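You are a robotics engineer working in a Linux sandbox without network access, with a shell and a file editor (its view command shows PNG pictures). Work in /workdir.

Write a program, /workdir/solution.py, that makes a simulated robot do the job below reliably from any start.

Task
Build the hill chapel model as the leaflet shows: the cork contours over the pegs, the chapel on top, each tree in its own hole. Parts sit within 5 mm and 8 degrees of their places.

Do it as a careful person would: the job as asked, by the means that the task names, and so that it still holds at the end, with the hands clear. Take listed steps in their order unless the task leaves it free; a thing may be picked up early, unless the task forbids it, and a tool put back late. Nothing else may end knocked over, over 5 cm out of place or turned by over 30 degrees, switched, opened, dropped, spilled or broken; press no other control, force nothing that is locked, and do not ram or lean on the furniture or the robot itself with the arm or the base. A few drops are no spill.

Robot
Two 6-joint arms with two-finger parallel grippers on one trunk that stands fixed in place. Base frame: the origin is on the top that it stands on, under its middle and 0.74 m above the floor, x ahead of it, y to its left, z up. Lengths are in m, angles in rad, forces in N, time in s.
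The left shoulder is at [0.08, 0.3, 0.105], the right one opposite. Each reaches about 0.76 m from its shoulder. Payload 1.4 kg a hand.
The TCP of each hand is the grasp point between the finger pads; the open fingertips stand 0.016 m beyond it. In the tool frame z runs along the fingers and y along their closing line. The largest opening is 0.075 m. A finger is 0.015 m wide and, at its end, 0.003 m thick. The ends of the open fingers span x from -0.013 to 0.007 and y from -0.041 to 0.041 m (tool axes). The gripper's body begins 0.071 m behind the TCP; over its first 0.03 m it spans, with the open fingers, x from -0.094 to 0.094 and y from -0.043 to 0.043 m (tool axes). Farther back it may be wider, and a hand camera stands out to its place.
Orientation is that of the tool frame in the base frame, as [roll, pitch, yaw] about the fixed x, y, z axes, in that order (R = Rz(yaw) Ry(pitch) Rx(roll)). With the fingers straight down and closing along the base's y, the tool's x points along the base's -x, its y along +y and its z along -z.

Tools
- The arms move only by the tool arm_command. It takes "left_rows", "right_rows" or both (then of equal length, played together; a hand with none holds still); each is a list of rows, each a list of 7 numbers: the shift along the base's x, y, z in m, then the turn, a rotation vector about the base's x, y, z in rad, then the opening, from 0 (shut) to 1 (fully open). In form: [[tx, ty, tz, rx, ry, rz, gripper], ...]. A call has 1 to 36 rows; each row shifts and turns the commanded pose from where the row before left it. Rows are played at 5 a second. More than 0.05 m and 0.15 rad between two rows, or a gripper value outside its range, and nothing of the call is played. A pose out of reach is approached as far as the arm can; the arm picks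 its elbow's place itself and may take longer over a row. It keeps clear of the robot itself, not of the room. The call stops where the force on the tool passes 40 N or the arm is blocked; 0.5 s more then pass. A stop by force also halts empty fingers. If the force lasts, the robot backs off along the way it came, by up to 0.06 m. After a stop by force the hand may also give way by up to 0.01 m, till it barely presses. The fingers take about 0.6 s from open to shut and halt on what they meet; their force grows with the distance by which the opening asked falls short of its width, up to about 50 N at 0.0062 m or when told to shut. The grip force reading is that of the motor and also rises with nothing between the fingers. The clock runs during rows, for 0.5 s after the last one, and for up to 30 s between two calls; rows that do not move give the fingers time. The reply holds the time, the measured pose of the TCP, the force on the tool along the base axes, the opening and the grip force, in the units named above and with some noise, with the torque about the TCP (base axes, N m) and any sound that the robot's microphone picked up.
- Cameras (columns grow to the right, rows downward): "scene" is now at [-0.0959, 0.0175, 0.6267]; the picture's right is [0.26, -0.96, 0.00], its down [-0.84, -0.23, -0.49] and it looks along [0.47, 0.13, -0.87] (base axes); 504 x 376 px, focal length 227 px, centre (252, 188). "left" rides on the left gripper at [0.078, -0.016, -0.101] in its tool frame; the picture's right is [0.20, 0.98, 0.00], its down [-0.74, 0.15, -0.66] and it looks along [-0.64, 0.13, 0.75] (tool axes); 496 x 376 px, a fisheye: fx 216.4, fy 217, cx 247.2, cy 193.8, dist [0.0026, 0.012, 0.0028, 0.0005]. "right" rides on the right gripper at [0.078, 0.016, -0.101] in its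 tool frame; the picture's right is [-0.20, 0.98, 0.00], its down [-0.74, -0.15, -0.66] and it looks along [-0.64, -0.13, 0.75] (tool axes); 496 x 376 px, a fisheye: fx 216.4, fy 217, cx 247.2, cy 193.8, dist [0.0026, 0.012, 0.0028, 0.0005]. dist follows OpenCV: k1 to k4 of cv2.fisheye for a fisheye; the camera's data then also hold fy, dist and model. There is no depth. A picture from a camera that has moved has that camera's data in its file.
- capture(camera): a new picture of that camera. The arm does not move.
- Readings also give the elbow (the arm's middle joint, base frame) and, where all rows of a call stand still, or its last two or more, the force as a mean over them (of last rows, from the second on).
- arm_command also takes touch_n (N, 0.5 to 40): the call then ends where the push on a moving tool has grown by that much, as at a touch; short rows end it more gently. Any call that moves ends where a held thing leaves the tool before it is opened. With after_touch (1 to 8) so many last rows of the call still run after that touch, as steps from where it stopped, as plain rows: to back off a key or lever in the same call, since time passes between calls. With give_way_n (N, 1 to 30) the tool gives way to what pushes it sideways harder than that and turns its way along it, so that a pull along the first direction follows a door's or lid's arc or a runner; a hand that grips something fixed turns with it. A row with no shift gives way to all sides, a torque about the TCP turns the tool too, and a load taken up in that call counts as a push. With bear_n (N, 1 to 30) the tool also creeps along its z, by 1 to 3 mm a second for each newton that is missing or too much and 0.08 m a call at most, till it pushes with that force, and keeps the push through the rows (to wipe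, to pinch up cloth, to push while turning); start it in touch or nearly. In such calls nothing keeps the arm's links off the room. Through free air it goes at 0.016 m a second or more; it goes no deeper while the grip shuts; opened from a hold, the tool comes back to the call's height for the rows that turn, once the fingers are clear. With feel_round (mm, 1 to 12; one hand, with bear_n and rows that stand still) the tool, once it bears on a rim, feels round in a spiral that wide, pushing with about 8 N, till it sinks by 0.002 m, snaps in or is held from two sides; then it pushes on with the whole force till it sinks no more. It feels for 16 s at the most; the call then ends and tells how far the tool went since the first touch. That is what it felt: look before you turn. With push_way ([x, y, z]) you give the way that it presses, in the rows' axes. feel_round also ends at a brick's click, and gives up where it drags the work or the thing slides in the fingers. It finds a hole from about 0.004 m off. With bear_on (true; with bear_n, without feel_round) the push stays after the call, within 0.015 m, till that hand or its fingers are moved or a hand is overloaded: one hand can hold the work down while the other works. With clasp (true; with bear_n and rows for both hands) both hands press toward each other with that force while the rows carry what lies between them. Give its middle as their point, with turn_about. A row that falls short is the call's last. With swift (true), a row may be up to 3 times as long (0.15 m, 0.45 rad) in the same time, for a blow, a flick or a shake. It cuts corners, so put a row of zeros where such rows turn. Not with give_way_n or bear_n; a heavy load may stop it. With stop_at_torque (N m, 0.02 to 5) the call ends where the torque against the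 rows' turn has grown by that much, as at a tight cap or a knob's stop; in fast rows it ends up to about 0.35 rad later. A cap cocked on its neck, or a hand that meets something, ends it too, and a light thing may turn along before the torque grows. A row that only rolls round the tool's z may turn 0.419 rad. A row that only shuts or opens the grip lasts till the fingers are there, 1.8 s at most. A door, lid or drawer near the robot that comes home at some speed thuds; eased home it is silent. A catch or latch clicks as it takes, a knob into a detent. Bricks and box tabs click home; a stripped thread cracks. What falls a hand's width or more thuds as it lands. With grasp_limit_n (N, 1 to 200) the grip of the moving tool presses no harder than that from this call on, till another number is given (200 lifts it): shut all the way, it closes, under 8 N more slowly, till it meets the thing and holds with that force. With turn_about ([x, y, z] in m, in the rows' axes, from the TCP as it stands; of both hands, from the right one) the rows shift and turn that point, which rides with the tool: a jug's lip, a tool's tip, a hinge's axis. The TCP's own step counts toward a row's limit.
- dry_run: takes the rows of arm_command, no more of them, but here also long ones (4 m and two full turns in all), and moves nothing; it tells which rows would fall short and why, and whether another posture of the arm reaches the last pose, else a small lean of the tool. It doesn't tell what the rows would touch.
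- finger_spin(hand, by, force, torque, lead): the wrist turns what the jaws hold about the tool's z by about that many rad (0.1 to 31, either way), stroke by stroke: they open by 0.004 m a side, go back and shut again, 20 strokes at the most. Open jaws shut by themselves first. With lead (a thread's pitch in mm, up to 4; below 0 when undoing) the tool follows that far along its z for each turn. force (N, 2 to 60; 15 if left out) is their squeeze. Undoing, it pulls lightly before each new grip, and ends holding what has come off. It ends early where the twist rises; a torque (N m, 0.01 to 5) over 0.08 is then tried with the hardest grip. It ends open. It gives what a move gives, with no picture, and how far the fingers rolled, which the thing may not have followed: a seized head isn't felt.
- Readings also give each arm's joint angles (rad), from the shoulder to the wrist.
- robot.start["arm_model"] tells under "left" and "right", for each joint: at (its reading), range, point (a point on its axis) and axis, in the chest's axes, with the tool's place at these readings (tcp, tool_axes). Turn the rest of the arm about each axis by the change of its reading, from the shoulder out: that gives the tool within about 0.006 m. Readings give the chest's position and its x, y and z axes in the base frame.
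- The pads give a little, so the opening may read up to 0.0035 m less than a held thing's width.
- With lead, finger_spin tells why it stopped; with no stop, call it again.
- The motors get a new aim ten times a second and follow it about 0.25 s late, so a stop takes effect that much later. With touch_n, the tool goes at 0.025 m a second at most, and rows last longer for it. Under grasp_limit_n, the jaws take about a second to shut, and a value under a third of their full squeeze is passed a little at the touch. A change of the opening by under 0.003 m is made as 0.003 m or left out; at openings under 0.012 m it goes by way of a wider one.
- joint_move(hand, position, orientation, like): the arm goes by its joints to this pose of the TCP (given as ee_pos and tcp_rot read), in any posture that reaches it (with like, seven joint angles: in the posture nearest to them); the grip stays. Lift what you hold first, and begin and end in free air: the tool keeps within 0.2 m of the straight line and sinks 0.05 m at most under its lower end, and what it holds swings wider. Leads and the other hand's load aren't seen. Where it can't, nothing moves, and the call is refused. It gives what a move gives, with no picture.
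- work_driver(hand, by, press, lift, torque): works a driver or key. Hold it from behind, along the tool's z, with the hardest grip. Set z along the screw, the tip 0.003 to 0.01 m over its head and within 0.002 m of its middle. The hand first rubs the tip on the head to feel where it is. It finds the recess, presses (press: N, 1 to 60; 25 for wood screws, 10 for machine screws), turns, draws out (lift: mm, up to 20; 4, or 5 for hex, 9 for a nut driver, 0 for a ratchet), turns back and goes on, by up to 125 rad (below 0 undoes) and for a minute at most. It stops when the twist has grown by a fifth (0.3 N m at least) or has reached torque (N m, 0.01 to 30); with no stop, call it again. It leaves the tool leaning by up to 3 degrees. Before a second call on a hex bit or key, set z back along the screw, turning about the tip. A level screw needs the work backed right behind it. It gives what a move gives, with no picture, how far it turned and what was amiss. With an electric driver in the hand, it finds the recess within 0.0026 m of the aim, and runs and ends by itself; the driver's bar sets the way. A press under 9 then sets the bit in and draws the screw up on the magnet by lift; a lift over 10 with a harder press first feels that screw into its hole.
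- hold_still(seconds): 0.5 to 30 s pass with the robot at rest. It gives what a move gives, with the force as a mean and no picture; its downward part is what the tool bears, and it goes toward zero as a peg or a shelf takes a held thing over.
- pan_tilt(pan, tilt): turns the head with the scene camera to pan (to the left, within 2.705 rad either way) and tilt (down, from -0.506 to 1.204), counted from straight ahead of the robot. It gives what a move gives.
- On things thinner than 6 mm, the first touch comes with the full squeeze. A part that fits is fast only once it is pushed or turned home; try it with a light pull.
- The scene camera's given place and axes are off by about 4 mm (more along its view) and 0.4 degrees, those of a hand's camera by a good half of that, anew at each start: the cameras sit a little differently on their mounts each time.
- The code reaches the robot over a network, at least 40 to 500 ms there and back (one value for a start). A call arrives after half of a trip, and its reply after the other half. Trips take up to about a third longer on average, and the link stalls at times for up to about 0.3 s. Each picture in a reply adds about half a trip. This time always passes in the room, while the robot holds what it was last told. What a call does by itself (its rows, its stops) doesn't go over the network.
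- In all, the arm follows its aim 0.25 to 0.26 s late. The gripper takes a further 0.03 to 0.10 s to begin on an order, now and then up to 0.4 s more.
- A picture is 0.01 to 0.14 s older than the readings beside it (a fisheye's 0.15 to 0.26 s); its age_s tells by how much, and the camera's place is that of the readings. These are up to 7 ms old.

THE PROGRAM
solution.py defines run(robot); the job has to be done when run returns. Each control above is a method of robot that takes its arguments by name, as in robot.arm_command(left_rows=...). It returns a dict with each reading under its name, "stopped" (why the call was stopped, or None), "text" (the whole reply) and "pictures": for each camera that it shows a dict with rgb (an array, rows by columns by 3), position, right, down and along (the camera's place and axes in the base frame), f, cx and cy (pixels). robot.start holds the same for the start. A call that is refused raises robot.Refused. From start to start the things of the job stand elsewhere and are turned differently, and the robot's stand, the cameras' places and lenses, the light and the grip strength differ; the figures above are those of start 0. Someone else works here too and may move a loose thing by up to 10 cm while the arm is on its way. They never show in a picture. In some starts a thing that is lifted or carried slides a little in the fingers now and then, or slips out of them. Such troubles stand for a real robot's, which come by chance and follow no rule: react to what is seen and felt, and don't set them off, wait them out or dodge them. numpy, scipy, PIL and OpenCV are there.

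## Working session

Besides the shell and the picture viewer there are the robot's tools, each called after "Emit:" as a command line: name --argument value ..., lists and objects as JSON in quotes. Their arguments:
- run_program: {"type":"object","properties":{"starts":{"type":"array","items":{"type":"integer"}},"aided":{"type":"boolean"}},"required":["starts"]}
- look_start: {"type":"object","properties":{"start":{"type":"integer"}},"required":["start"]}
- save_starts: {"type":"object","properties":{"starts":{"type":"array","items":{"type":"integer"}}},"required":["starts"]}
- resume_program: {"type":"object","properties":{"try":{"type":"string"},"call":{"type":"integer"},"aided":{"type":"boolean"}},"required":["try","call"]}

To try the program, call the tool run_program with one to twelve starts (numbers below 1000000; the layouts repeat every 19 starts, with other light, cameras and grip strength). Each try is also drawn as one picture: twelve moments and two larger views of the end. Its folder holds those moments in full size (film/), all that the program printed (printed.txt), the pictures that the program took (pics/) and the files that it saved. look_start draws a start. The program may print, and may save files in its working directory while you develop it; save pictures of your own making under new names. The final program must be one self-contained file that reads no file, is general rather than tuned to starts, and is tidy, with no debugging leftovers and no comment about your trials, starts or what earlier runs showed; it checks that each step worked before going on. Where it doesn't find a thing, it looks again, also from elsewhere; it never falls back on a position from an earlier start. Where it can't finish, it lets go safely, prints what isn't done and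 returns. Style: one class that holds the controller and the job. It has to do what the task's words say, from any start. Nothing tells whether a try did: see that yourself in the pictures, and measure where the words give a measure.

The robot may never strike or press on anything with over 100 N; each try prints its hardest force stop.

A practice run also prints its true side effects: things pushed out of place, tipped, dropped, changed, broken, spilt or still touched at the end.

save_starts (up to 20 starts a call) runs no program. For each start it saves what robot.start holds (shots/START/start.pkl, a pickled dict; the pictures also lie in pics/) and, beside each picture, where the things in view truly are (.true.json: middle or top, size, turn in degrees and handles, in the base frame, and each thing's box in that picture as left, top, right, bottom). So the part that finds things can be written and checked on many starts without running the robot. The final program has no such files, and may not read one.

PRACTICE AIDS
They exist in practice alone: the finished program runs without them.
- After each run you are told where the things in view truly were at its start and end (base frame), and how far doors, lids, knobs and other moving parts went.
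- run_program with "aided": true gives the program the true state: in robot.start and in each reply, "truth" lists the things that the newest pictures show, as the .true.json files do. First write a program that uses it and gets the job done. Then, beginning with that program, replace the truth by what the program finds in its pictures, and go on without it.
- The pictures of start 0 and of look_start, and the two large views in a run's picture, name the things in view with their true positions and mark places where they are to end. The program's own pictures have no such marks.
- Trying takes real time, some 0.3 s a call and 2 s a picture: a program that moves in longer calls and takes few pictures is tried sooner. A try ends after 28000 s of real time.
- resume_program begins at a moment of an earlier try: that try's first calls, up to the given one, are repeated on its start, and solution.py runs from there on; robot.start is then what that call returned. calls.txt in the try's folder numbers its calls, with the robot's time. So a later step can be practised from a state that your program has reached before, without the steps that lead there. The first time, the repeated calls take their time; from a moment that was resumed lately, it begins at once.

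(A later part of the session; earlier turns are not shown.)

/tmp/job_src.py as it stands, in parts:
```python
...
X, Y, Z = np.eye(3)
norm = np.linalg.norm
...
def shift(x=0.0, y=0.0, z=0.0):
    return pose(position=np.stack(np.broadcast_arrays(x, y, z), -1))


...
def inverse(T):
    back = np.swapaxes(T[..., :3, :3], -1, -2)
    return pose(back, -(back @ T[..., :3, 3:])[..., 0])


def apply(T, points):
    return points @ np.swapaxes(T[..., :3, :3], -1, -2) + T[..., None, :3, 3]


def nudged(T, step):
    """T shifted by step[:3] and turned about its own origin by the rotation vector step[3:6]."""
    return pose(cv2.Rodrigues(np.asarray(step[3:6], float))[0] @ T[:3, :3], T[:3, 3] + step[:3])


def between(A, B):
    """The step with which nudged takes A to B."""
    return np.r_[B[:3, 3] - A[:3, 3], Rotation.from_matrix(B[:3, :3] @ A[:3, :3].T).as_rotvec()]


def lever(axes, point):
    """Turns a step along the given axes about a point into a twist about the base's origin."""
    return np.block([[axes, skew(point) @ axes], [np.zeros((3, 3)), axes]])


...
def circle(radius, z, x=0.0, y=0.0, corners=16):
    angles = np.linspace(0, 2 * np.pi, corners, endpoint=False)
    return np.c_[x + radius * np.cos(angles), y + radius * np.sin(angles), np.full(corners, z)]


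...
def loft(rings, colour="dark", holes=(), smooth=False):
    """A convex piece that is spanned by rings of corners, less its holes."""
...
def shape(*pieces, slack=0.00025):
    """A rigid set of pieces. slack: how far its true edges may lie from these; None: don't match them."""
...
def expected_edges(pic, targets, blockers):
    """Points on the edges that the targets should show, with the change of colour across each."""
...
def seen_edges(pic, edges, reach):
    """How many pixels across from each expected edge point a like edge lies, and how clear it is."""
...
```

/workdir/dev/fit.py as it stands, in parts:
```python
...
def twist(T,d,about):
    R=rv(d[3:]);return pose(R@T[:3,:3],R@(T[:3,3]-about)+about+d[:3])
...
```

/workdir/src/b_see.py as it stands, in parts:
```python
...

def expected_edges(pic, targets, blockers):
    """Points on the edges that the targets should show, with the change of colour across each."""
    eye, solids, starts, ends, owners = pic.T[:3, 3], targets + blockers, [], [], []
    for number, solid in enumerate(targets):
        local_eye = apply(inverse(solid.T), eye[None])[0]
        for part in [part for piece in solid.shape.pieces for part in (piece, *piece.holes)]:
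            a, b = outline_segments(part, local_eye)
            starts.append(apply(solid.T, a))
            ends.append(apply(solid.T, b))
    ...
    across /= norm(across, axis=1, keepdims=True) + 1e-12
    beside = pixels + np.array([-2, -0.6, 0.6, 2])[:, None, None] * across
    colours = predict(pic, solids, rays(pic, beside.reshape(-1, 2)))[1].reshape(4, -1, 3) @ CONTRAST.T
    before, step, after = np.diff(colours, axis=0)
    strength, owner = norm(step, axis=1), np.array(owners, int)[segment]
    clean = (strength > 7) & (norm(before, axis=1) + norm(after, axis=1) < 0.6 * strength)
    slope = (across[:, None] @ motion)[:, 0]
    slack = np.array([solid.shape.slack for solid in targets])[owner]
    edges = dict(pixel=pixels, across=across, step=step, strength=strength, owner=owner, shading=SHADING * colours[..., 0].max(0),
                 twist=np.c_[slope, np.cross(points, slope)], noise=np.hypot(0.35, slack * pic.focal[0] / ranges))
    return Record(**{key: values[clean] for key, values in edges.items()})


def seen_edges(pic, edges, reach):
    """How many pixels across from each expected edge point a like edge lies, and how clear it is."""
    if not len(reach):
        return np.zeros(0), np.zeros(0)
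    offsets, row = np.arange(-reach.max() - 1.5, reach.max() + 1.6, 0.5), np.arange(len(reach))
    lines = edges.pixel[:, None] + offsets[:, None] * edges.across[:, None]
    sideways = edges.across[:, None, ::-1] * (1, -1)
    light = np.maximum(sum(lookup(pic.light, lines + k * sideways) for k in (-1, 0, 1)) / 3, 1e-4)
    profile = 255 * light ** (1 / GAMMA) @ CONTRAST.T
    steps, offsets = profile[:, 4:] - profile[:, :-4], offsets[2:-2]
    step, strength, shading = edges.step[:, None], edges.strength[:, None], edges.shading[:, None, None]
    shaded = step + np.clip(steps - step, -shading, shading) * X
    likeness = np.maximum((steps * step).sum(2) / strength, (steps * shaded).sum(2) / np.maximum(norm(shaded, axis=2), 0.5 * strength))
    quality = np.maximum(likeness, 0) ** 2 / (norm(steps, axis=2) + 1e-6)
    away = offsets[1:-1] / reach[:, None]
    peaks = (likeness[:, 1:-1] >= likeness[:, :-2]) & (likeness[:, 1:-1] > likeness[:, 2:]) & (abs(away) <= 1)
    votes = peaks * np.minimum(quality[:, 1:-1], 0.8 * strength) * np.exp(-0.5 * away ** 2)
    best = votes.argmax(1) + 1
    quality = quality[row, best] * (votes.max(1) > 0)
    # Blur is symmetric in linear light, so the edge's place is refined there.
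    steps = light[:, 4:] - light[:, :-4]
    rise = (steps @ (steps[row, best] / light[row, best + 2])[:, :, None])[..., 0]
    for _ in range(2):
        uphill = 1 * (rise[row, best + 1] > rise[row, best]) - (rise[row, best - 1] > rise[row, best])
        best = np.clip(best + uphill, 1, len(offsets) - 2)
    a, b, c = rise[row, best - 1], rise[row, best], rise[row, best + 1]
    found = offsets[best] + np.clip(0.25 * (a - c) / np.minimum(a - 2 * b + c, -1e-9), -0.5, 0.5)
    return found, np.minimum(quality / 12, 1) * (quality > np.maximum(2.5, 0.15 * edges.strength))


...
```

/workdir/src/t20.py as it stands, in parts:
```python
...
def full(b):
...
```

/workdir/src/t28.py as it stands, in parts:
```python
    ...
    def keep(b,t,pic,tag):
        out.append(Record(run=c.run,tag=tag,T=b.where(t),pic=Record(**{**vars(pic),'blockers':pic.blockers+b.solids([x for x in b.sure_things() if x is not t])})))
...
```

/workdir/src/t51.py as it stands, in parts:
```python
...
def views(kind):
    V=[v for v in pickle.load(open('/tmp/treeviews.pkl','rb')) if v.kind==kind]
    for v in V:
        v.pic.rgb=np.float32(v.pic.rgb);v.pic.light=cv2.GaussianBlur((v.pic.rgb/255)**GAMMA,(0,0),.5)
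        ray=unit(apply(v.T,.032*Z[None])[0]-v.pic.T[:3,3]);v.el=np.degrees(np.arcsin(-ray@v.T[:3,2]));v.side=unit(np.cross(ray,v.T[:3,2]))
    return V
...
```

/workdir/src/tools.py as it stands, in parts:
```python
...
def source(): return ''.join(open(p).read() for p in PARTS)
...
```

View /workdir/v/c42.png

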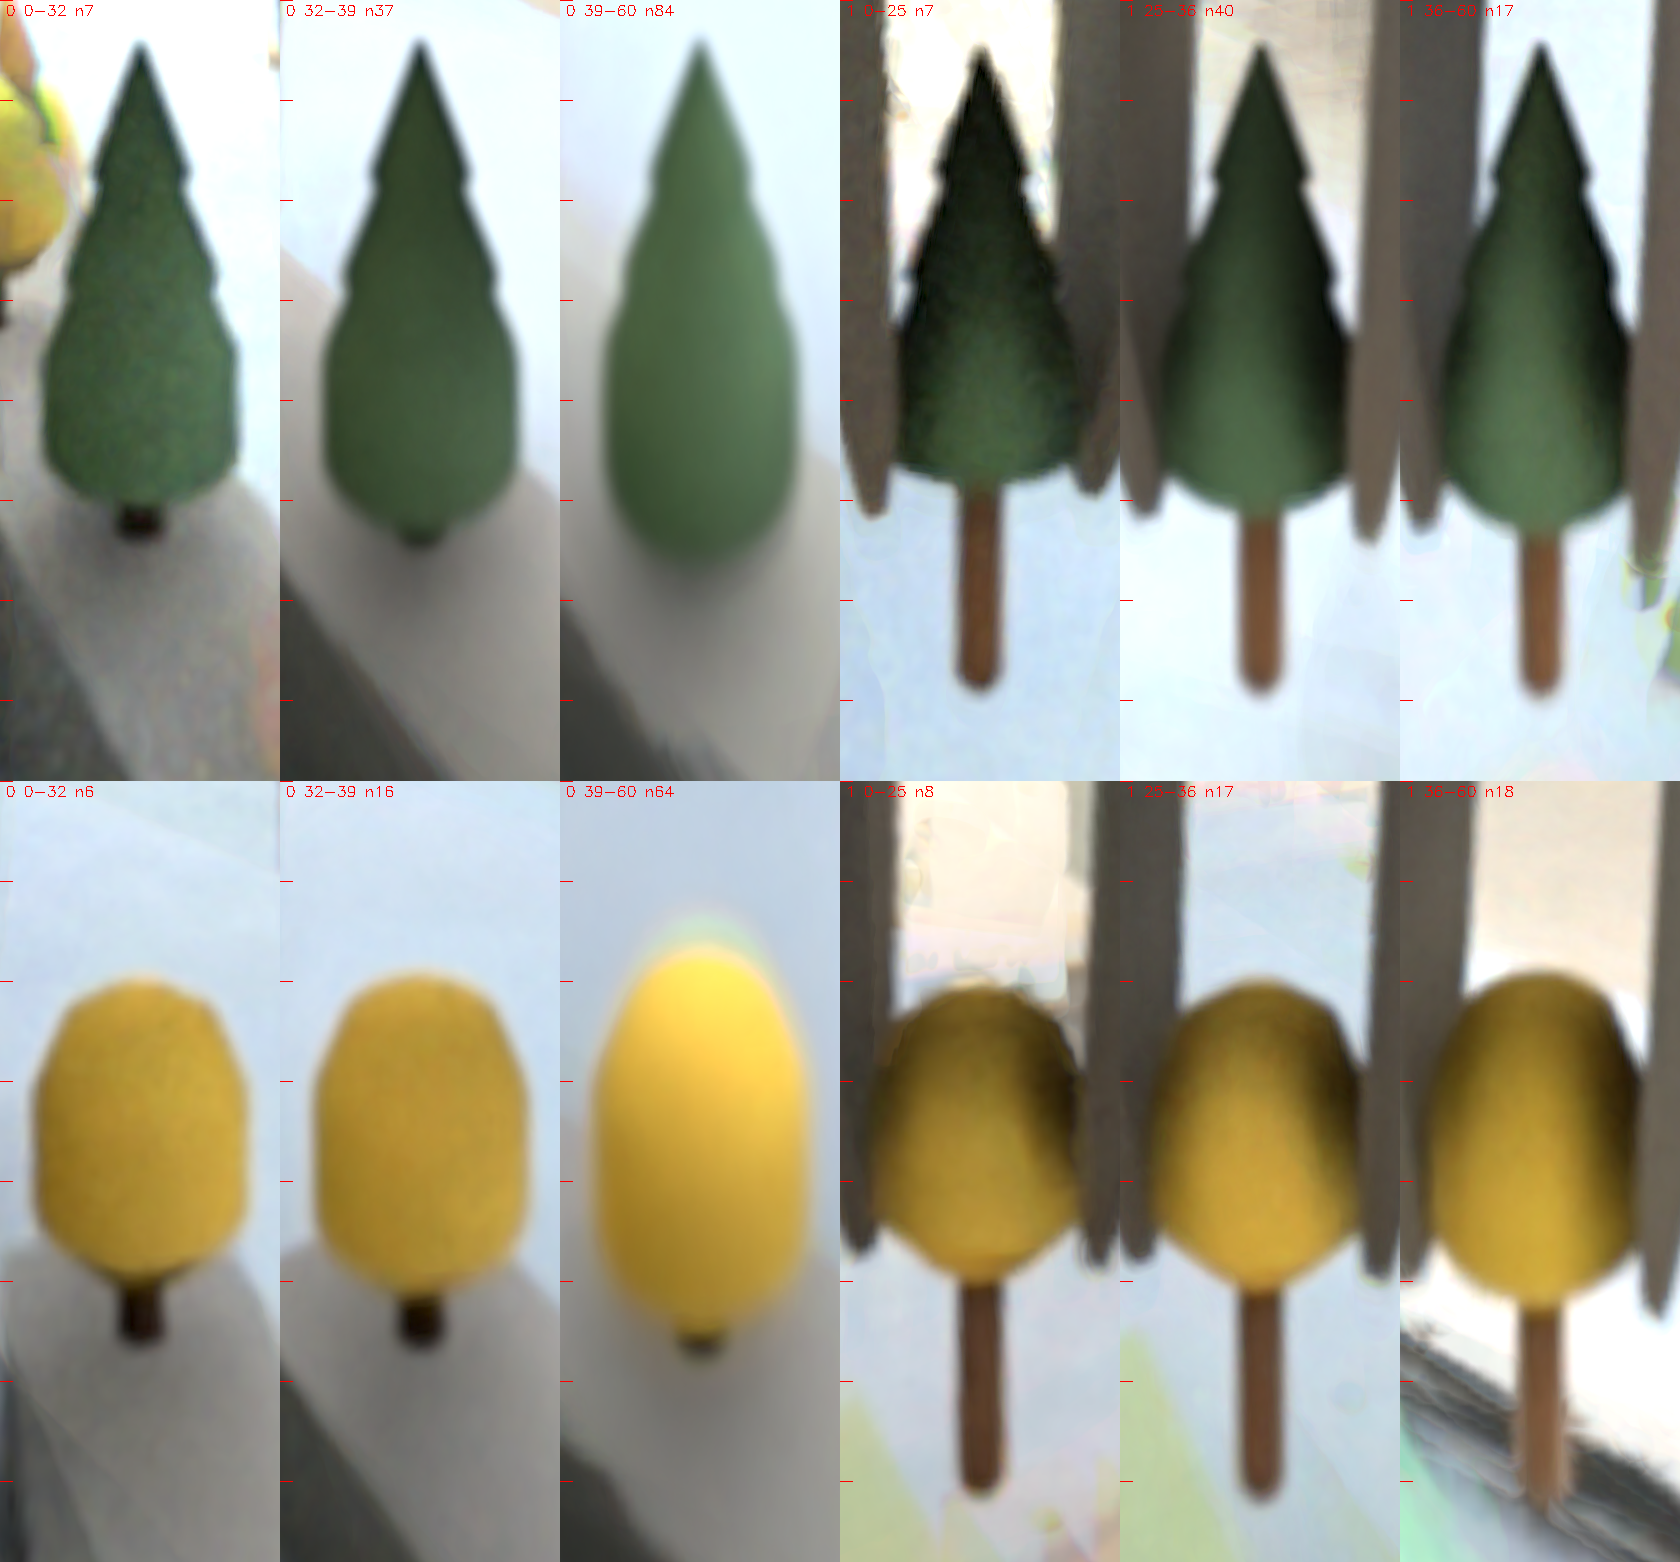

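```bash
cd /workdir/src; cat tools.py; cat e_plan.py
```

```text
import sys,pickle,json,glob,time,os
sys.path.insert(0,'/workdir/dev')
from mont import mont
PARTS=sorted(glob.glob('/workdir/src/[a-f]_*.py'))
def source(): return ''.join(open(p).read() for p in PARTS)
open('/tmp/job_src.py','w').write(source())
exec(compile(source(),'/tmp/job_src.py','exec'))
np.set_printoptions(precision=4,suppress=True,linewidth=170)
def gam(a,g=.75): return (255*(a/255.)**g).astype(np.uint8)[:,:,::-1].copy()
def short(n): return n.replace('model ','').replace(' cork contour','').replace('chapel ','').replace('hill ','')
def truth_of(i):
    t={}
    for f in sorted(glob.glob(f'/workdir/shots/{i}/**/*.true.json',recursive=True)):
        j=json.load(open(f));j=j['things'] if isinstance(j,dict) else j
        for x in j: t[(x['name'],tuple(x['centre']))]=x
    return list(t.values())
def true_poses(th):
    out={};trees=[]
    for t in th:
        n=short(t['name'])
        if n not in SHAPES: continue
        T=spin(Z,np.radians(t['yaw']));m=SHAPES[n].middle*[1,1,0] if n!='leaflet' else np.zeros(3)
        T[:3,3]=np.r_[t['centre'][:2],t['foot_top_z'][0]]-T[:3,:3]@m
        if n in('spruce','birch'): trees.append((t['centre'][0],n,T))
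        else: out[n]=T
    trees.sort(key=lambda a:a[0])
    if len(trees)>=4 and [t[1] for t in trees[:4]]==['spruce','birch','spruce','spruce']:
        d=trees[3][2][:3,3]-trees[0][2][:3,3];R=shift(*trees[2][2][:2,3])@spin(Z,np.arctan2(d[1],d[0]));out['rack']=R
        for n,x in RACK_ROW.items(): out[n]=R@shift(x,0,.004)
    return out
def yaw_of(T): return np.degrees(np.arctan2(T[1,0],T[0,0]))
def err(name,T,U):
    f=360/FOLDS.get(name.split()[0],1);m=SHAPES[name.split()[0]].middle[None]
    return np.r_[(apply(T,m)-apply(U,m))[0]*1e3,(yaw_of(T)-yaw_of(U)+f/2)%f-f/2]
def draw(pic,scale=2):
    im=cv2.resize(gam(pic.rgb),None,fx=scale,fy=scale,interpolation=cv2.INTER_CUBIC)
    for u,x,n in zip((pic.edges.pixel+.5)*scale-.5,pic.errors,pic.edges.noise):
        cv2.circle(im,tuple(np.round(u*16).astype(int)),8*scale//1,(255,0,0) if np.isnan(x) else (0,255,0) if abs(x)<2*n else (0,0,255),-1,cv2.LINE_AA,4)
    return im
def wire(pic,solids,scale=2,im=None,col=(0,255,255)):
    if im is None: im=cv2.resize(gam(pic.rgb),None,fx=scale,fy=scale,interpolation=cv2.INTER_CUBIC)
    for s in solids:
        for p in s.shape.pieces:
          for q in (p,*p.holes):
            P=along(apply(s.T,q.starts),apply(s.T,q.ends),np.full(len(q.starts),12))[0];u=project(pic,P).reshape(-1,12,2)
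            for l in u:
                if in_frame(pic,l).any() and abs(l).max()<2000: cv2.polylines(im,[np.round(((l+.5)*scale-.5)*16).astype(np.int32)],False,col,1,cv2.LINE_AA,4)
    return im
def start_of(i): return pickle.load(open(f'/workdir/shots/{i}/start.pkl','rb'))
def load_log(run):
    d=glob.glob(f'/workdir/runs/{run}*')[0];L=pickle.load(open(d+'/log.pkl','rb'))
    files=sorted([f for f in glob.glob(d+'/pics/*.png') if not os.path.basename(f).startswith('000_')],key=lambda f:int(os.path.basename(f).split('_')[0]))
    for n,(name,kw,r) in enumerate(L):
        for cam,p in r['pictures'].items():
            f=f'{d}/pics/000_{cam}.png' if n==0 else files.pop(0)
            assert f.endswith(cam+'.png'),(f,cam,n)
            p['rgb']=cv2.imread(f)[:,:,::-1].copy()
    return L
def all_truth(L):
    t={}
    for _,_,r in L:
        for x in r.get('truth',[]): t[(x['name'],tuple(x['centre']))]=x
    return list(t.values())
def replay_survey(run,known=None):
    L=load_log(run);b=ChapelBuilder(Record(start=L[0][2]));U=true_poses(all_truth(L));pics=[]
    for n,T in U.items():
        if known is None or n in known: b.put_node(b.things[n],None,T,FLAT*np.repeat([.002,.02],3))
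    for name,kw,r in L[1:]:
        if name=='capture':
            c=kw['camera'];cam=b.scene if c=='scene' else [a for a in b.arms if a.name==c][0].camera
            pics.append(b.absorb(r['pictures'][c],cam))
        else: b.read(r)
    return b,U,pics
def md(s): return ' '.join('%.1f' % v for v in np.r_[s[:3] * 1e3, np.degrees(s[3:])])
def restore(run,n):
    b=ChapelBuilder.__new__(ChapelBuilder);b.care=1.;vars(b).update(pickle.load(open(f'/workdir/runs/{run}/state{n:03d}.pkl','rb')));return b
def replay(b,L,a,z,hook=None):
    for n in range(a+1,z+1):
        name,kw,r=L[n]
        if name=='capture':
            c=kw['camera'];cam=b.scene if c=='scene' else [a for a in b.arms if a.name==c][0].camera
            if c!='scene' and cam.parent.held: b.loosen(cam.parent.held,SLIDE)
            pic=b.absorb(r['pictures'][c],cam)
            if hook: hook(n,pic,r)
        else: b.read(r)

    # ----------------------------------------------------------------------------------- planning

    def strain(self, arm, tools, care=1.0):
        """Readings for tool poses, and what it costs the arm to hold them (infinite beyond its reach)."""
        q = self.readings_for(arm, tools)
        slack = leeway(q)
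        costs = 0.04 / np.maximum(slack, 0.01) + 0.1 * (q[..., [1, 4, 5]] ** 2).sum(-1) + np.maximum(1.1 - q[..., 2], 0)
        return q, np.where((slack > 0.02 * care * self.care) & (tools[..., 2, 2] < -0.3), costs, np.inf)

    def ways(self, arm, kind, grasps, T, mouth, others, putting, care=1.0):
        """What it costs with each grasp to take a part from pose T or to put it there (infinite if
        the arm can't), and how the part is best turned, by the pads too, or let go above T, for that."""
        body, variants, extras = SHAPES[kind], np.eye(4)[None], np.zeros(1)
        if kind in TREES or (kind in FOLDS and putting):
            variants = likenesses(kind)
            extras = 3.0 * (kind not in TREES) * (np.arange(len(variants)) > 0)
        elif putting and mouth > 0.025:
            drops = np.arange(0, mouth - 0.02, 0.008)
            variants, extras = shift(z=drops), 12 * drops
        if kind in FOLDS and not putting and not mouth:
            pivot = pose(position=apply(T @ grasps.T, 0.008 * Z[None]).mean(0)[0])
            skews = inverse(T) @ pivot @ spin(Z, SKEWS) @ inverse(pivot) @ T
            variants, extras = (skews[:, None] @ variants).reshape(-1, 4, 4), np.repeat(6 * abs(SKEWS), len(variants))
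        variant, number = np.indices((len(variants), len(grasps.T))).reshape(2, -1)
        poses = T @ variants[variant]
        tools, lift = poses @ grasps.T[number], rise(mouth) - putting * variants[variant, 2, 3]
        steps = [tools, backed_off(tools, lift / 2, 0), *[backed_off(tools, lift, RETREAT * share) for share in (0, 0.5, 1)]]
        q, strains = self.strain(arm, np.array(steps), care)
        costs = grasps.cost[number] + extras[variant] + strains.max(0)
        costs += sum(1.5 * np.exp(-(norm(q[0] - fumble, axis=1) / 0.3) ** 2) for fumble in arm.fumbles)
        alive, least = np.flatnonzero(np.isfinite(costs)), np.full(len(costs), 0.008)
        opening = grasps.width[number] + grasps.play[number] * (RELEASE if putting else 2)
        for step in (0, 2, 4, 1, 3):
            if not len(alive):
                break
            load = (body, inverse(grasps.T[number[alive]])) if step > 2 else None
            hand = self.arm_solids(arm, q[step, alive], opening[alive])[:3]
            own = [gap(part.shape, part.T, body, poses[alive] if putting else T, 0.008) for part in hand]
            gaps = np.min([self.clearance(arm, q[step, alive], opening[alive], others, load, 0.008), *own], 0)
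            least[alive] = np.minimum(least[alive], gaps)
            alive = alive[gaps > 0.0025 * care * self.care - 0.0017]
        if len(alive) and not putting:
            alive = alive[self.clearance(arm, q[0, alive], grasps.width[number[alive]], others, None, 0.001) > 0]
        sights = (backed_off(tools, lift, 0) @ arm.camera.T)[alive, :3, 3] - T[:3, 3] - 0.015 * Z
        hidden = cast(others, T[:3, 3] + 0.015 * Z, unit(sights))[0] < norm(sights, axis=1)
        table = np.full(len(costs), np.inf)
        table[alive] = costs[alive] + 0.002 / (least[alive] + 0.002) + 1.5 * hidden * (kind not in OUTLINES)
        table = table.reshape(len(variants), -1)
        return table.min(0), variants[table.argmin(0)]

    def options(self, kind, T, mouth, others, putting):
        """The costs of the ways to take or put a part, by arm and grasp."""
        return np.array([self.ways(arm, kind, GRASPS[kind], T, mouth, others, putting)[0] for arm in self.arms])

    def goal_of(self, seat):
        return self.where(self.board) @ seat.T

    def seat_of(self, thing):
        return next(seat for stage in self.stages for seat in stage if seat.kind == thing.kind and not seat.part)

    def due_before(self, seat):
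        """The parts that will be added to the model before a seat's turn comes."""
        earlier = takewhile(lambda stage: seat not in stage, self.stages)
        return [Record(shape=SHAPES[other.kind], T=self.goal_of(other)) for stage in earlier for other in stage if not other.part]

    def loose_parts(self):
        return [thing for thing in self.sure_things() if thing.kind in GRASPS and thing.parent is None]

    def depth_of(self, thing):
        """How far a part has to be lifted to be clear of pegs and out of holes."""
        if thing.parent is self.rack:
            return 0.016
        heights = apply(self.where(thing), thing.shape.corners)[:, 2]
        if thing.kind in OUTLINES:
            return max(PEG_TOP - heights.min(), 0) if heights.max() > 1.6 * LAYER else 0
        offsets = [(self.relative(thing, self.board)[:3, 3] - seat.T[:3, 3], seat.mouth)
                   for stage in self.stages for seat in stage if seat.kind == thing.kind]
        return max([0] + [mouth - offset[2] for offset, mouth in offsets if norm(offset[:2]) < 0.004])

    def takes(self, thing):
        return self.options(thing.kind, self.where(thing), self.depth_of(thing), self.obstacles(thing), False)

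    def choose(self, seats):
        """Which of a step's open seats to fill next, and with which part, so that the others stay easy."""
        kinds = {seat.kind for seat in seats}
        parts = [thing for thing in self.things.values() if thing.kind in kinds and not self.is_mounted(thing)]
        pairings = [order for order in permutations(parts, len(seats)) if all(a.kind == b.kind for a, b in zip(order, seats))]
        if len(seats) == 1 or any(part.T is None for part in parts):
            return pairings[0][0], seats[0]
        takes, costs, standing = {part.name: self.takes(part) for part in parts}, {}, self.obstacles(*parts)
        for seat in seats:
            filled = [Record(shape=SHAPES[other.kind], T=self.goal_of(other)) for other in seats if other is not seat]
            now, last = [self.options(seat.kind, self.goal_of(seat), seat.mouth, standing + more, True) for more in ([], filled)]
            for part in parts:
                if part.kind == seat.kind:
                    take, relay = takes[part.name], 4 if part.kind not in TREES else 30
                    first, later = [min((take + put).min(), take.min() + put.min() + relay, 40) for put in (now, last)]
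                    costs[part.name, seat.name] = (first, min(later, first + 10))
        return min(((sum(costs[part.name, seat.name][seat is not seats[first]] for part, seat in zip(order, seats)),
                     order[first], seats[first]) for order in pairings for first in range(len(seats))),
                   key=lambda choice: choice[0])[1:]

    def room_at(self, thing, poses, others):
        """How far a part at these poses would be from other things."""
        room = np.full(len(poses), 0.03)
        for other in others + self.robot_solids(parked=True):
            free = np.flatnonzero(room > 0)
            room[free] = np.minimum(room[free], gap(thing.shape, poses[free], other.shape, other.T, 0.03))
        return room

    def resting_places(self, thing, others):
        """Poses for a part on the bare table, and how much room each leaves. A toppled part may stay lying."""
        rests = rests_of(thing.kind)
        rests = rests[:1] if self.is_upright(thing) else rests[thing.kind in TREES:]
        turns = spin(Z, np.arctan2(*self.where(self.board)[1::-1, 0]) + np.radians(np.arange(0, 360, 30)))
        poses = (shift(*GRID[::6, ::6][self.bare[::6, ::6]].T)[:, None, None] @ turns[:, None] @ rests).reshape(-1, 4, 4)
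        poses = poses[grown(self.bare, -0.02)[cells_at(apply(poses, thing.shape.corners[::3]))].all(1)]
        room = self.room_at(thing, poses, others)
        return poses[room > 0.012], room[room > 0.012]

    def is_upright(self, thing):
        return thing.parent is self.rack or self.where(thing)[2, 2] > 0.8

    def ease(self, poses, grasps, costs, count):
        """A quick guess of the least cost of a part's poses, given costs by arm and grasp."""
        found = np.full(len(poses), np.inf)
        for arm, row in zip(self.arms, costs):
            some = cheapest(row, count)
            strains = self.strain(arm, poses[:, None] @ grasps.T[some], 4)[1]
            found = np.minimum(found, (strains + row[some]).min(1, initial=np.inf))
        return found

    def relay(self, thing, seat, grasps, takes, others, waiting=()):
        """Where to set a part down, away from the moves that wait for it, so that it can be taken anew
        and put on its seat: the cost of it all, that pose, and the cost by arm and grasp of getting it there."""
        later = others + self.due_before(seat)
        puts = self.options(thing.kind, self.goal_of(seat), seat.mouth, later, True)
        poses, room = self.resting_places(thing, later)
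        count = 24 if self.is_upright(thing) else 120
        guesses = self.ease(poses, grasps, takes, count) + self.ease(poses, GRASPS[thing.kind], puts, count) + 0.02 / room
        guesses += 2 * norm(poses[:, :3, 3] - self.where(thing)[:3, 3], axis=1)
        for move in waiting:
            for T in [self.where(move.thing)] + ([self.where(move.thing) @ move.tow.end] if move.tow else []):
                guesses[norm((poses - T)[:, :3, 3], axis=1) < 0.26] = np.inf
        best = (np.inf, None, takes + np.inf)
        for attempt in range(30):
            if not np.isfinite(guesses).any() or (attempt > 3 and best[1] is not None):
                break
            T = poses[guesses.argmin()]
            guesses[(norm(poses[:, :3, 3] - T[:3, 3], axis=1) < 0.04) & (poses[:, :3, 0] @ T[:3, 0] > 0.8)] = np.inf
            there = takes + [self.ways(arm, thing.kind, grasps, T, 0, others, True)[0] for arm in self.arms]
            onward = puts + self.options(thing.kind, T, 0, later, False) if np.isfinite(there).any() else there
            if there.min() + onward.min() < best[0]:
                best = (there.min() + onward.min(), T, there)
        return best

    def plan_carry(self, thing, seat, others, waiting):
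        """A move that takes a part to its seat, or to a spot on the table on its way; or None."""
        takes, grasps = self.options(thing.kind, self.where(thing), self.depth_of(thing), others, False), GRASPS[thing.kind]
        puts = self.options(thing.kind, self.goal_of(seat), seat.mouth, others, True)
        costs, spot = takes + puts + (np.inf if waiting else 0), None
        if costs.min() > takes.min() + puts.min() + (2.5 if thing.kind not in TREES else 30):
            cost, T, there = self.relay(thing, seat, grasps, takes, others, waiting)
            if cost < costs.min() + 1:
                costs, spot = there, T
        if np.isinf(costs.min()):
            return None
        number, grasp = np.unravel_index(costs.argmin(), costs.shape)
        return Record(thing=thing, seat=seat, arm=self.arms[number], grasp=pick_out(grasps, [grasp]), spot=spot,
                      hardship=takes[number, grasp], tow=None)

    def tow_line(self, arm, thing, starts, step, others):
        """The cost and the first and last hook of the best clear way to drag a contour by a step."""
        T = self.where(thing)
        ends = self.ways(arm, thing.kind, HOOKS, shift(*step) @ T, 0, others, False)[0]
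        turns = 3 - np.einsum("aij,bij->ab", HOOKS.T[:, :3, :3], HOOKS.T[:, :3, :3])
        costs = starts[:, None] + ends + np.where(turns < 0.25, 3 * turns, np.inf)
        for first, last in zip(*np.unravel_index(cheapest(costs, 12), costs.shape)):
            line = between(T @ HOOKS.T[first], shift(*step) @ T @ HOOKS.T[last])
            q, strains = self.strain(arm, np.array([nudged(T @ HOOKS.T[first], share * line) for share in np.linspace(0, 1, 8)]))
            if np.isfinite(strains).all() and self.clearance(arm, q, 0, others, None, 0.002).min() > 0:
                return costs[first, last], first, last
        return np.inf, None, None

    def plan_tow(self, thing, seat, others):
        """A move that drags a contour by its window to where it is easy to pinch; or None."""
        if thing.kind not in WINDOWED or self.depth_of(thing):
            return None
        T, grasps = self.where(thing), GRASPS[thing.kind]
        starts = [self.ways(arm, thing.kind, HOOKS, T, 0, others, False)[0] for arm in self.arms]
        steps, poses = towed(thing.shape, T)
        room = np.minimum.accumulate(self.room_at(thing, poses.reshape(-1, 4, 4), others).reshape(poses.shape[:2]), 1)
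        safe = (room > min(0.008, self.room_at(thing, T[None], others)[0])) & self.table[cells_at(apply(poses, thing.shape.corners))].all(-1)
        if np.isinf(starts).all() or not safe.any():
            return None
        steps, poses, extras = steps[safe], poses[safe], 4 * norm(steps[safe], axis=1) + 0.02 / np.maximum(room[safe], 0.001)
        puts = self.options(thing.kind, self.goal_of(seat), seat.mouth, others, True)
        puts = np.minimum(puts, puts.min() + grasps.cost + 4)

        def onward(T):
            return (puts + self.options(thing.kind, T, 0, others, False)).min()

        def remoteness(poses):
            return np.min([abs(norm((poses - self.where(arm.parent))[..., :2, 3], axis=-1) - 0.4) for arm in self.arms], 0)

        # Failing a place to pinch it, one that is nearer to the middle of an arm's range will do for now.
        makeshifts = np.where(remoteness(poses) < remoteness(T) - 0.01, 12 + 40 * remoteness(poses), np.inf)
        guesses, best = extras + np.minimum(self.ease(poses, grasps, puts, len(grasps.T)), makeshifts), (np.inf, None)
        for index in takewhile(lambda index: guesses[index] + 2 * np.min(starts) < best[0], cheapest(guesses, 120)):
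            step, cost = steps[index], onward(poses[index])
            if np.isfinite(cost):
                short = shift(*-0.008 * unit(step)) @ poses[index]
                cost = np.mean([min(onward(short @ spin(Z, turn)), cost + 12) for turn in (-0.1, 0.1)])
            cost = min(cost, makeshifts[index])
            for arm, row in zip(self.arms, starts):
                if cost + extras[index] + 2 * row.min() < best[0]:
                    more, first, last = self.tow_line(arm, thing, row, step, others)
                    if cost + extras[index] + more < best[0]:
                        tow = Record(tool=inverse(T) @ shift(*step) @ T @ HOOKS.T[last], end=inverse(T) @ poses[index])
                        best = (cost + extras[index] + more,
                                Record(thing=thing, arm=arm, grasp=pick_out(HOOKS, [first]), tow=tow, hardship=cost - 5))
        return best[1]

    def plan(self, thing, seat, waiting=()):
        """The next move that gets a part toward its seat, or out of the way of the moves that wait
        for it; if other parts hinder that, the move of one of them. None if there is no such move."""
        near = [other for other in self.loose_parts() if other is not thing and all(move.thing is not other for move in waiting)]
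        near.sort(key=lambda other: norm((self.where(other) - self.where(thing))[:3, 3]))
        best = (np.inf, None)
        for hindering in (some for count in range(4 if len(waiting) < 2 else 1) for some in combinations(near[:3], count)):
            others = self.obstacles(thing, *hindering)
            for planner, arguments in ((self.plan_carry, (others, waiting)), (self.plan_tow, (others,))):
                move = planner(thing, seat, *arguments) if best[0] > 4 + len(hindering) else None
                if move and move.hardship + len(hindering) < best[0]:
                    first = self.plan(hindering[0], self.seat_of(hindering[0]), [*waiting, move]) if hindering else move
                    best = min(best, (max(first.hardship, move.hardship) + len(hindering), first), key=lambda pair: pair[0]) if first else best
        return best[1]

    def foresee(self):
        """A move that gets a chapel part out from where the hill would shut it in; or None."""
        fixed = self.obstacles(*self.loose_parts())
        for part in self.loose_parts():
            if part.kind in ("nave", "tower", "spire"):
                hill = self.due_before(self.seat_of(part))
                if hill and np.isinf(self.options(part.kind, self.where(part), 0, fixed + hill, False)).all():
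                    return self.plan(part, self.seat_of(part), [Record(thing=self.board, tow=None)])
        return None

    def next_move(self, thing, seat):
        """The move to make now, with the usual margins or else with narrow ones; or None."""
        for care in (1.0, 0.3):
            self.care = care
            if move := self.foresee() or self.plan(thing, seat):
                return move
        self.care = 1.0
        return None
```

```bash
cd /workdir/src; export OMP_NUM_THREADS=1; cat > t52.py <<'E'
# fit lathe profiles of the trees
import tools
from t51 import *
src=source();i=src.index('def expected_edges');j=src.index('def seen_edges')
exec(src[i:j].replace('dict(pixel=pixels,','dict(point=points,pixel=pixels,'))
def lathe(prof,colour,corners): return loft([circle(r/1000/np.cos(np.pi/corners)**.6,z/1000,corners=corners) for z,r in prof],colour,smooth=True)
def build(kind,P): return shape(*[lathe(p,kind,16) for p in P[1:]],lathe(P[0],'bark',8))
START={'spruce':[[(0,1.3),(1.5,2.5),(25,2.5)],[(23.5,2.5),(24,10),(34,10),(40.5,6.3)],[(41,7.8),(51,3.8)],[(51,5),(64,.3)]],
       'birch':[[(0,1.3),(1.5,2.5),(24,2.5)],[(22,2.5),(28,10.7),(38,10.8),(47,7),(50,1)]]}
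kind=sys.argv[1];V=views(kind)
P=[np.array(p,float) for p in START[kind]];sizes=[len(p) for p in P];th0=np.vstack(P);th=th0.copy()
sg=np.full(th.shape,1.5);sg[0,0]=float(sys.argv[2]);sg[-1,0]=float(sys.argv[2]);sg[2]=(.01,.3);sg[1,1]=.3
segs=[(k,k+1) for k in range(len(th)-1) if k+1 not in np.cumsum(sizes)]
for v in V: v.U=v.T.copy();v.sig=np.array([.001,.001,.001,.015,.015,1e-4]) if not v.held else np.array([.0015,.0015,.001,.03,.03,1e-4])
for it in range(8):
    body=build(kind,np.split(th,np.cumsum(sizes)[:-1]));H=np.diag(1/sg.ravel()**2);g=(th0-th).ravel()/sg.ravel()**2;keep=[];res=[]
    for v in V:
        e=expected_edges(v.pic,[Record(shape=body,T=v.U)],v.pic.blockers)
        if len(e.owner)<15: continue
        A=e.twist@lever(np.eye(3),apply(v.U,.032*Z[None])[0]);reach=np.full(len(A),4. if it<2 else 2.5);r,c=seen_edges(v.pic,e,reach)
        p=apply(inverse(v.U),e.point)*1e3;rho=np.hypot(p[:,0],p[:,1]);q=np.c_[p[:,2],rho];sl=e.twist[:,:3]@v.U[:3,:3]/1e3
        a,b=th[[s[0] for s in segs]],th[[s[1] for s in segs]]
        s=np.clip(((q[:,None]-a)*(b-a)).sum(2)/((b-a)**2).sum(1),0,1);k=norm(a+s[...,None]*(b-a)-q[:,None],axis=2).argmin(1);s=s[np.arange(len(k)),k]
        d=np.c_[sl[:,2],(sl[:,:2]*p[:,:2]).sum(1)/(rho+1e-6)];B=np.zeros((len(k),len(th),2));sa=np.array(segs)[k]
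        B[np.arange(len(k)),sa[:,0]]+=d*(1-s)[:,None];B[np.arange(len(k)),sa[:,1]]+=d*s[:,None];B=B.reshape(len(k),-1)
        w=c/(1+len(k)/60)/e.noise**2/(1+(r/(2 if it<2 else .8))**2)**2
        C=shift(z=.032);off=between(v.T@C,v.U@C)
        Haa=A.T@(A*w[:,None])+np.diag(1/v.sig**2);ga=A.T@(w*r)-off/v.sig**2;Hab=A.T@(B*w[:,None]);K=np.linalg.solve(Haa,np.c_[Hab,ga])
        H+=B.T@(B*w[:,None])-Hab.T@K[:,:-1];g+=B.T@(w*r)-Hab.T@K[:,-1];keep.append((v,K));res+=list(r[c>0])
    dt=np.linalg.solve(H,g)*(it>0);th=th+dt.reshape(-1,2);th[:,1]=np.maximum(th[:,1],.2)
    for v,K in keep: v.U=nudged(v.U@C,K[:,-1]-K[:,:-1]@dt)@inverse(C)
    print(it,'med res',np.median(np.abs(res)).round(3),[np.round(p,1).tolist() for p in np.split(th,np.cumsum(sizes)[:-1])],flush=True)
for held in(0,1):
    o=[]
    for v,_ in keep:
        if v.held==held:
            d=between(v.T@C,v.U@C);u=np.cross(v.T[:3,2],v.side);o.append([d[:3]@u*1e3,d[:3]@v.side*1e3,d[2]*1e3,np.degrees(d[3:]@v.side),np.degrees(d[3:]@u)])
    print('held',held,len(o),'away, side, up, pitch, roll: mean',np.mean(o,0).round(2),'sd',np.std(o,0).round(2))
E
(time python3 t52.py spruce 0.01 > /tmp/s.txt) 2>&1 | grep real & python3 t52.py birch 0.01 > /tmp/b.txt; wait; cat /tmp/s.txt /tmp/b.txt
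```

```text
real	0m7.987s
0 med res 0.394 [[[0.0, 1.3], [1.5, 2.5], [25.0, 2.5]], [[23.5, 2.5], [24.0, 10.0], [34.0, 10.0], [40.5, 6.3]], [[41.0, 7.8], [51.0, 3.8]], [[51.0, 5.0], [64.0, 0.3]]]
1 med res 0.218 [[[0.0, 1.3], [1.5, 2.4], [25.0, 2.6]], [[23.5, 1.9], [24.2, 10.0], [33.8, 9.8], [41.1, 6.9]], [[41.2, 8.0], [51.2, 4.2]], [[51.3, 5.3], [64.0, 0.8]]]
2 med res 0.086 [[[0.0, 1.2], [1.5, 2.3], [25.0, 2.6]], [[23.5, 2.2], [24.2, 9.9], [33.3, 9.9], [40.8, 7.0]], [[41.1, 8.0], [51.1, 4.2]], [[51.3, 5.3], [64.0, 0.8]]]
3 med res 0.076 [[[0.0, 1.2], [1.5, 2.3], [25.0, 2.6]], [[23.5, 2.3], [24.1, 9.9], [33.2, 9.9], [40.8, 7.0]], [[41.1, 8.0], [51.1, 4.2]], [[51.3, 5.3], [64.0, 0.8]]]
4 med res 0.075 [[[0.0, 1.2], [1.5, 2.3], [25.0, 2.6]], [[23.5, 2.3], [24.1, 9.9], [33.1, 9.9], [40.8, 7.0]], [[41.1, 8.0], [51.1, 4.2]], [[51.3, 5.3], [64.0, 0.8]]]
5 med res 0.075 [[[0.0, 1.2], [1.5, 2.3], [25.0, 2.6]], [[23.5, 2.3], [24.1, 9.9], [33.1, 9.9], [40.8, 7.0]], [[41.1, 8.0], [51.1, 4.2]], [[51.3, 5.3], [64.0, 0.8]]]
6 med res 0.075 [[[0.0, 1.2], [1.5, 2.3], [25.0, 2.6]], [[23.5, 2.3], [24.1, 9.9], [33.1, 9.9], [40.8, 7.0]], [[41.1, 8.0], [51.1, 4.2]], [[51.3, 5.3], [64.0, 0.8]]]
7 med res 0.075 [[[0.0, 1.2], [1.5, 2.3], [25.0, 2.6]], [[23.5, 2.3], [24.1, 9.9], [33.1, 9.9], [40.8, 7.0]], [[41.1, 8.0], [51.1, 4.2]], [[51.3, 5.3], [64.0, 0.8]]]
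held 0 132 away, side, up, pitch, roll: mean [-0.12  0.09 -0.1   0.04 -0.07] sd [0.16 0.18 0.16 0.09 0.09]
held 1 66 away, side, up, pitch, roll: mean [ 0.36 -0.19  0.22 -0.01  0.04] sd [0.41 0.25 0.5  0.38 0.9 ]
0 med res 0.766 [[[0.0, 1.3], [1.5, 2.5], [24.0, 2.5]], [[22.0, 2.5], [28.0, 10.7], [38.0, 10.8], [47.0, 7.0], [50.0, 1.0]]]
1 med res 0.252 [[[-0.0, 1.7], [1.2, 2.4], [24.0, 2.6]], [[21.5, 2.8], [28.6, 10.9], [39.7, 11.0], [47.0, 7.8], [50.0, 3.2]]]
2 med res 0.121 [[[0.0, 1.4], [1.6, 2.4], [24.0, 2.6]], [[23.8, 5.3], [29.0, 10.9], [40.1, 11.0], [47.2, 8.0], [50.0, 3.5]]]
3 med res 0.098 [[[0.0, 1.3], [1.6, 2.4], [24.0, 2.6]], [[23.9, 5.5], [29.1, 11.0], [40.2, 11.0], [47.2, 8.0], [50.0, 3.5]]]
4 med res 0.094 [[[0.0, 1.2], [1.5, 2.4], [24.0, 2.6]], [[24.1, 5.6], [29.2, 11.0], [40.2, 11.0], [47.2, 8.0], [50.0, 3.5]]]
5 med res 0.091 [[[0.0, 1.1], [1.5, 2.4], [24.0, 2.6]], [[24.1, 5.8], [29.2, 11.0], [40.2, 11.0], [47.2, 8.0], [50.0, 3.5]]]
6 med res 0.089 [[[0.0, 1.1], [1.5, 2.4], [24.0, 2.6]], [[24.2, 5.9], [29.2, 11.0], [40.2, 11.0], [47.2, 8.0], [50.0, 3.5]]]
7 med res 0.088 [[[0.0, 1.2], [1.5, 2.4], [24.0, 2.6]], [[24.2, 5.9], [29.2, 11.0], [40.2, 11.0], [47.2, 8.0], [50.0, 3.5]]]
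held 0 86 away, side, up, pitch, roll: mean [-0.04 -0.01 -0.02  0.02 -0.08] sd [0.22 0.18 0.19 0.08 0.09]
held 1 43 away, side, up, pitch, roll: mean [ 0.18 -0.13  0.2  -0.06 -0.26] sd [0.33 0.2  0.35 0.42 0.9 ]
```

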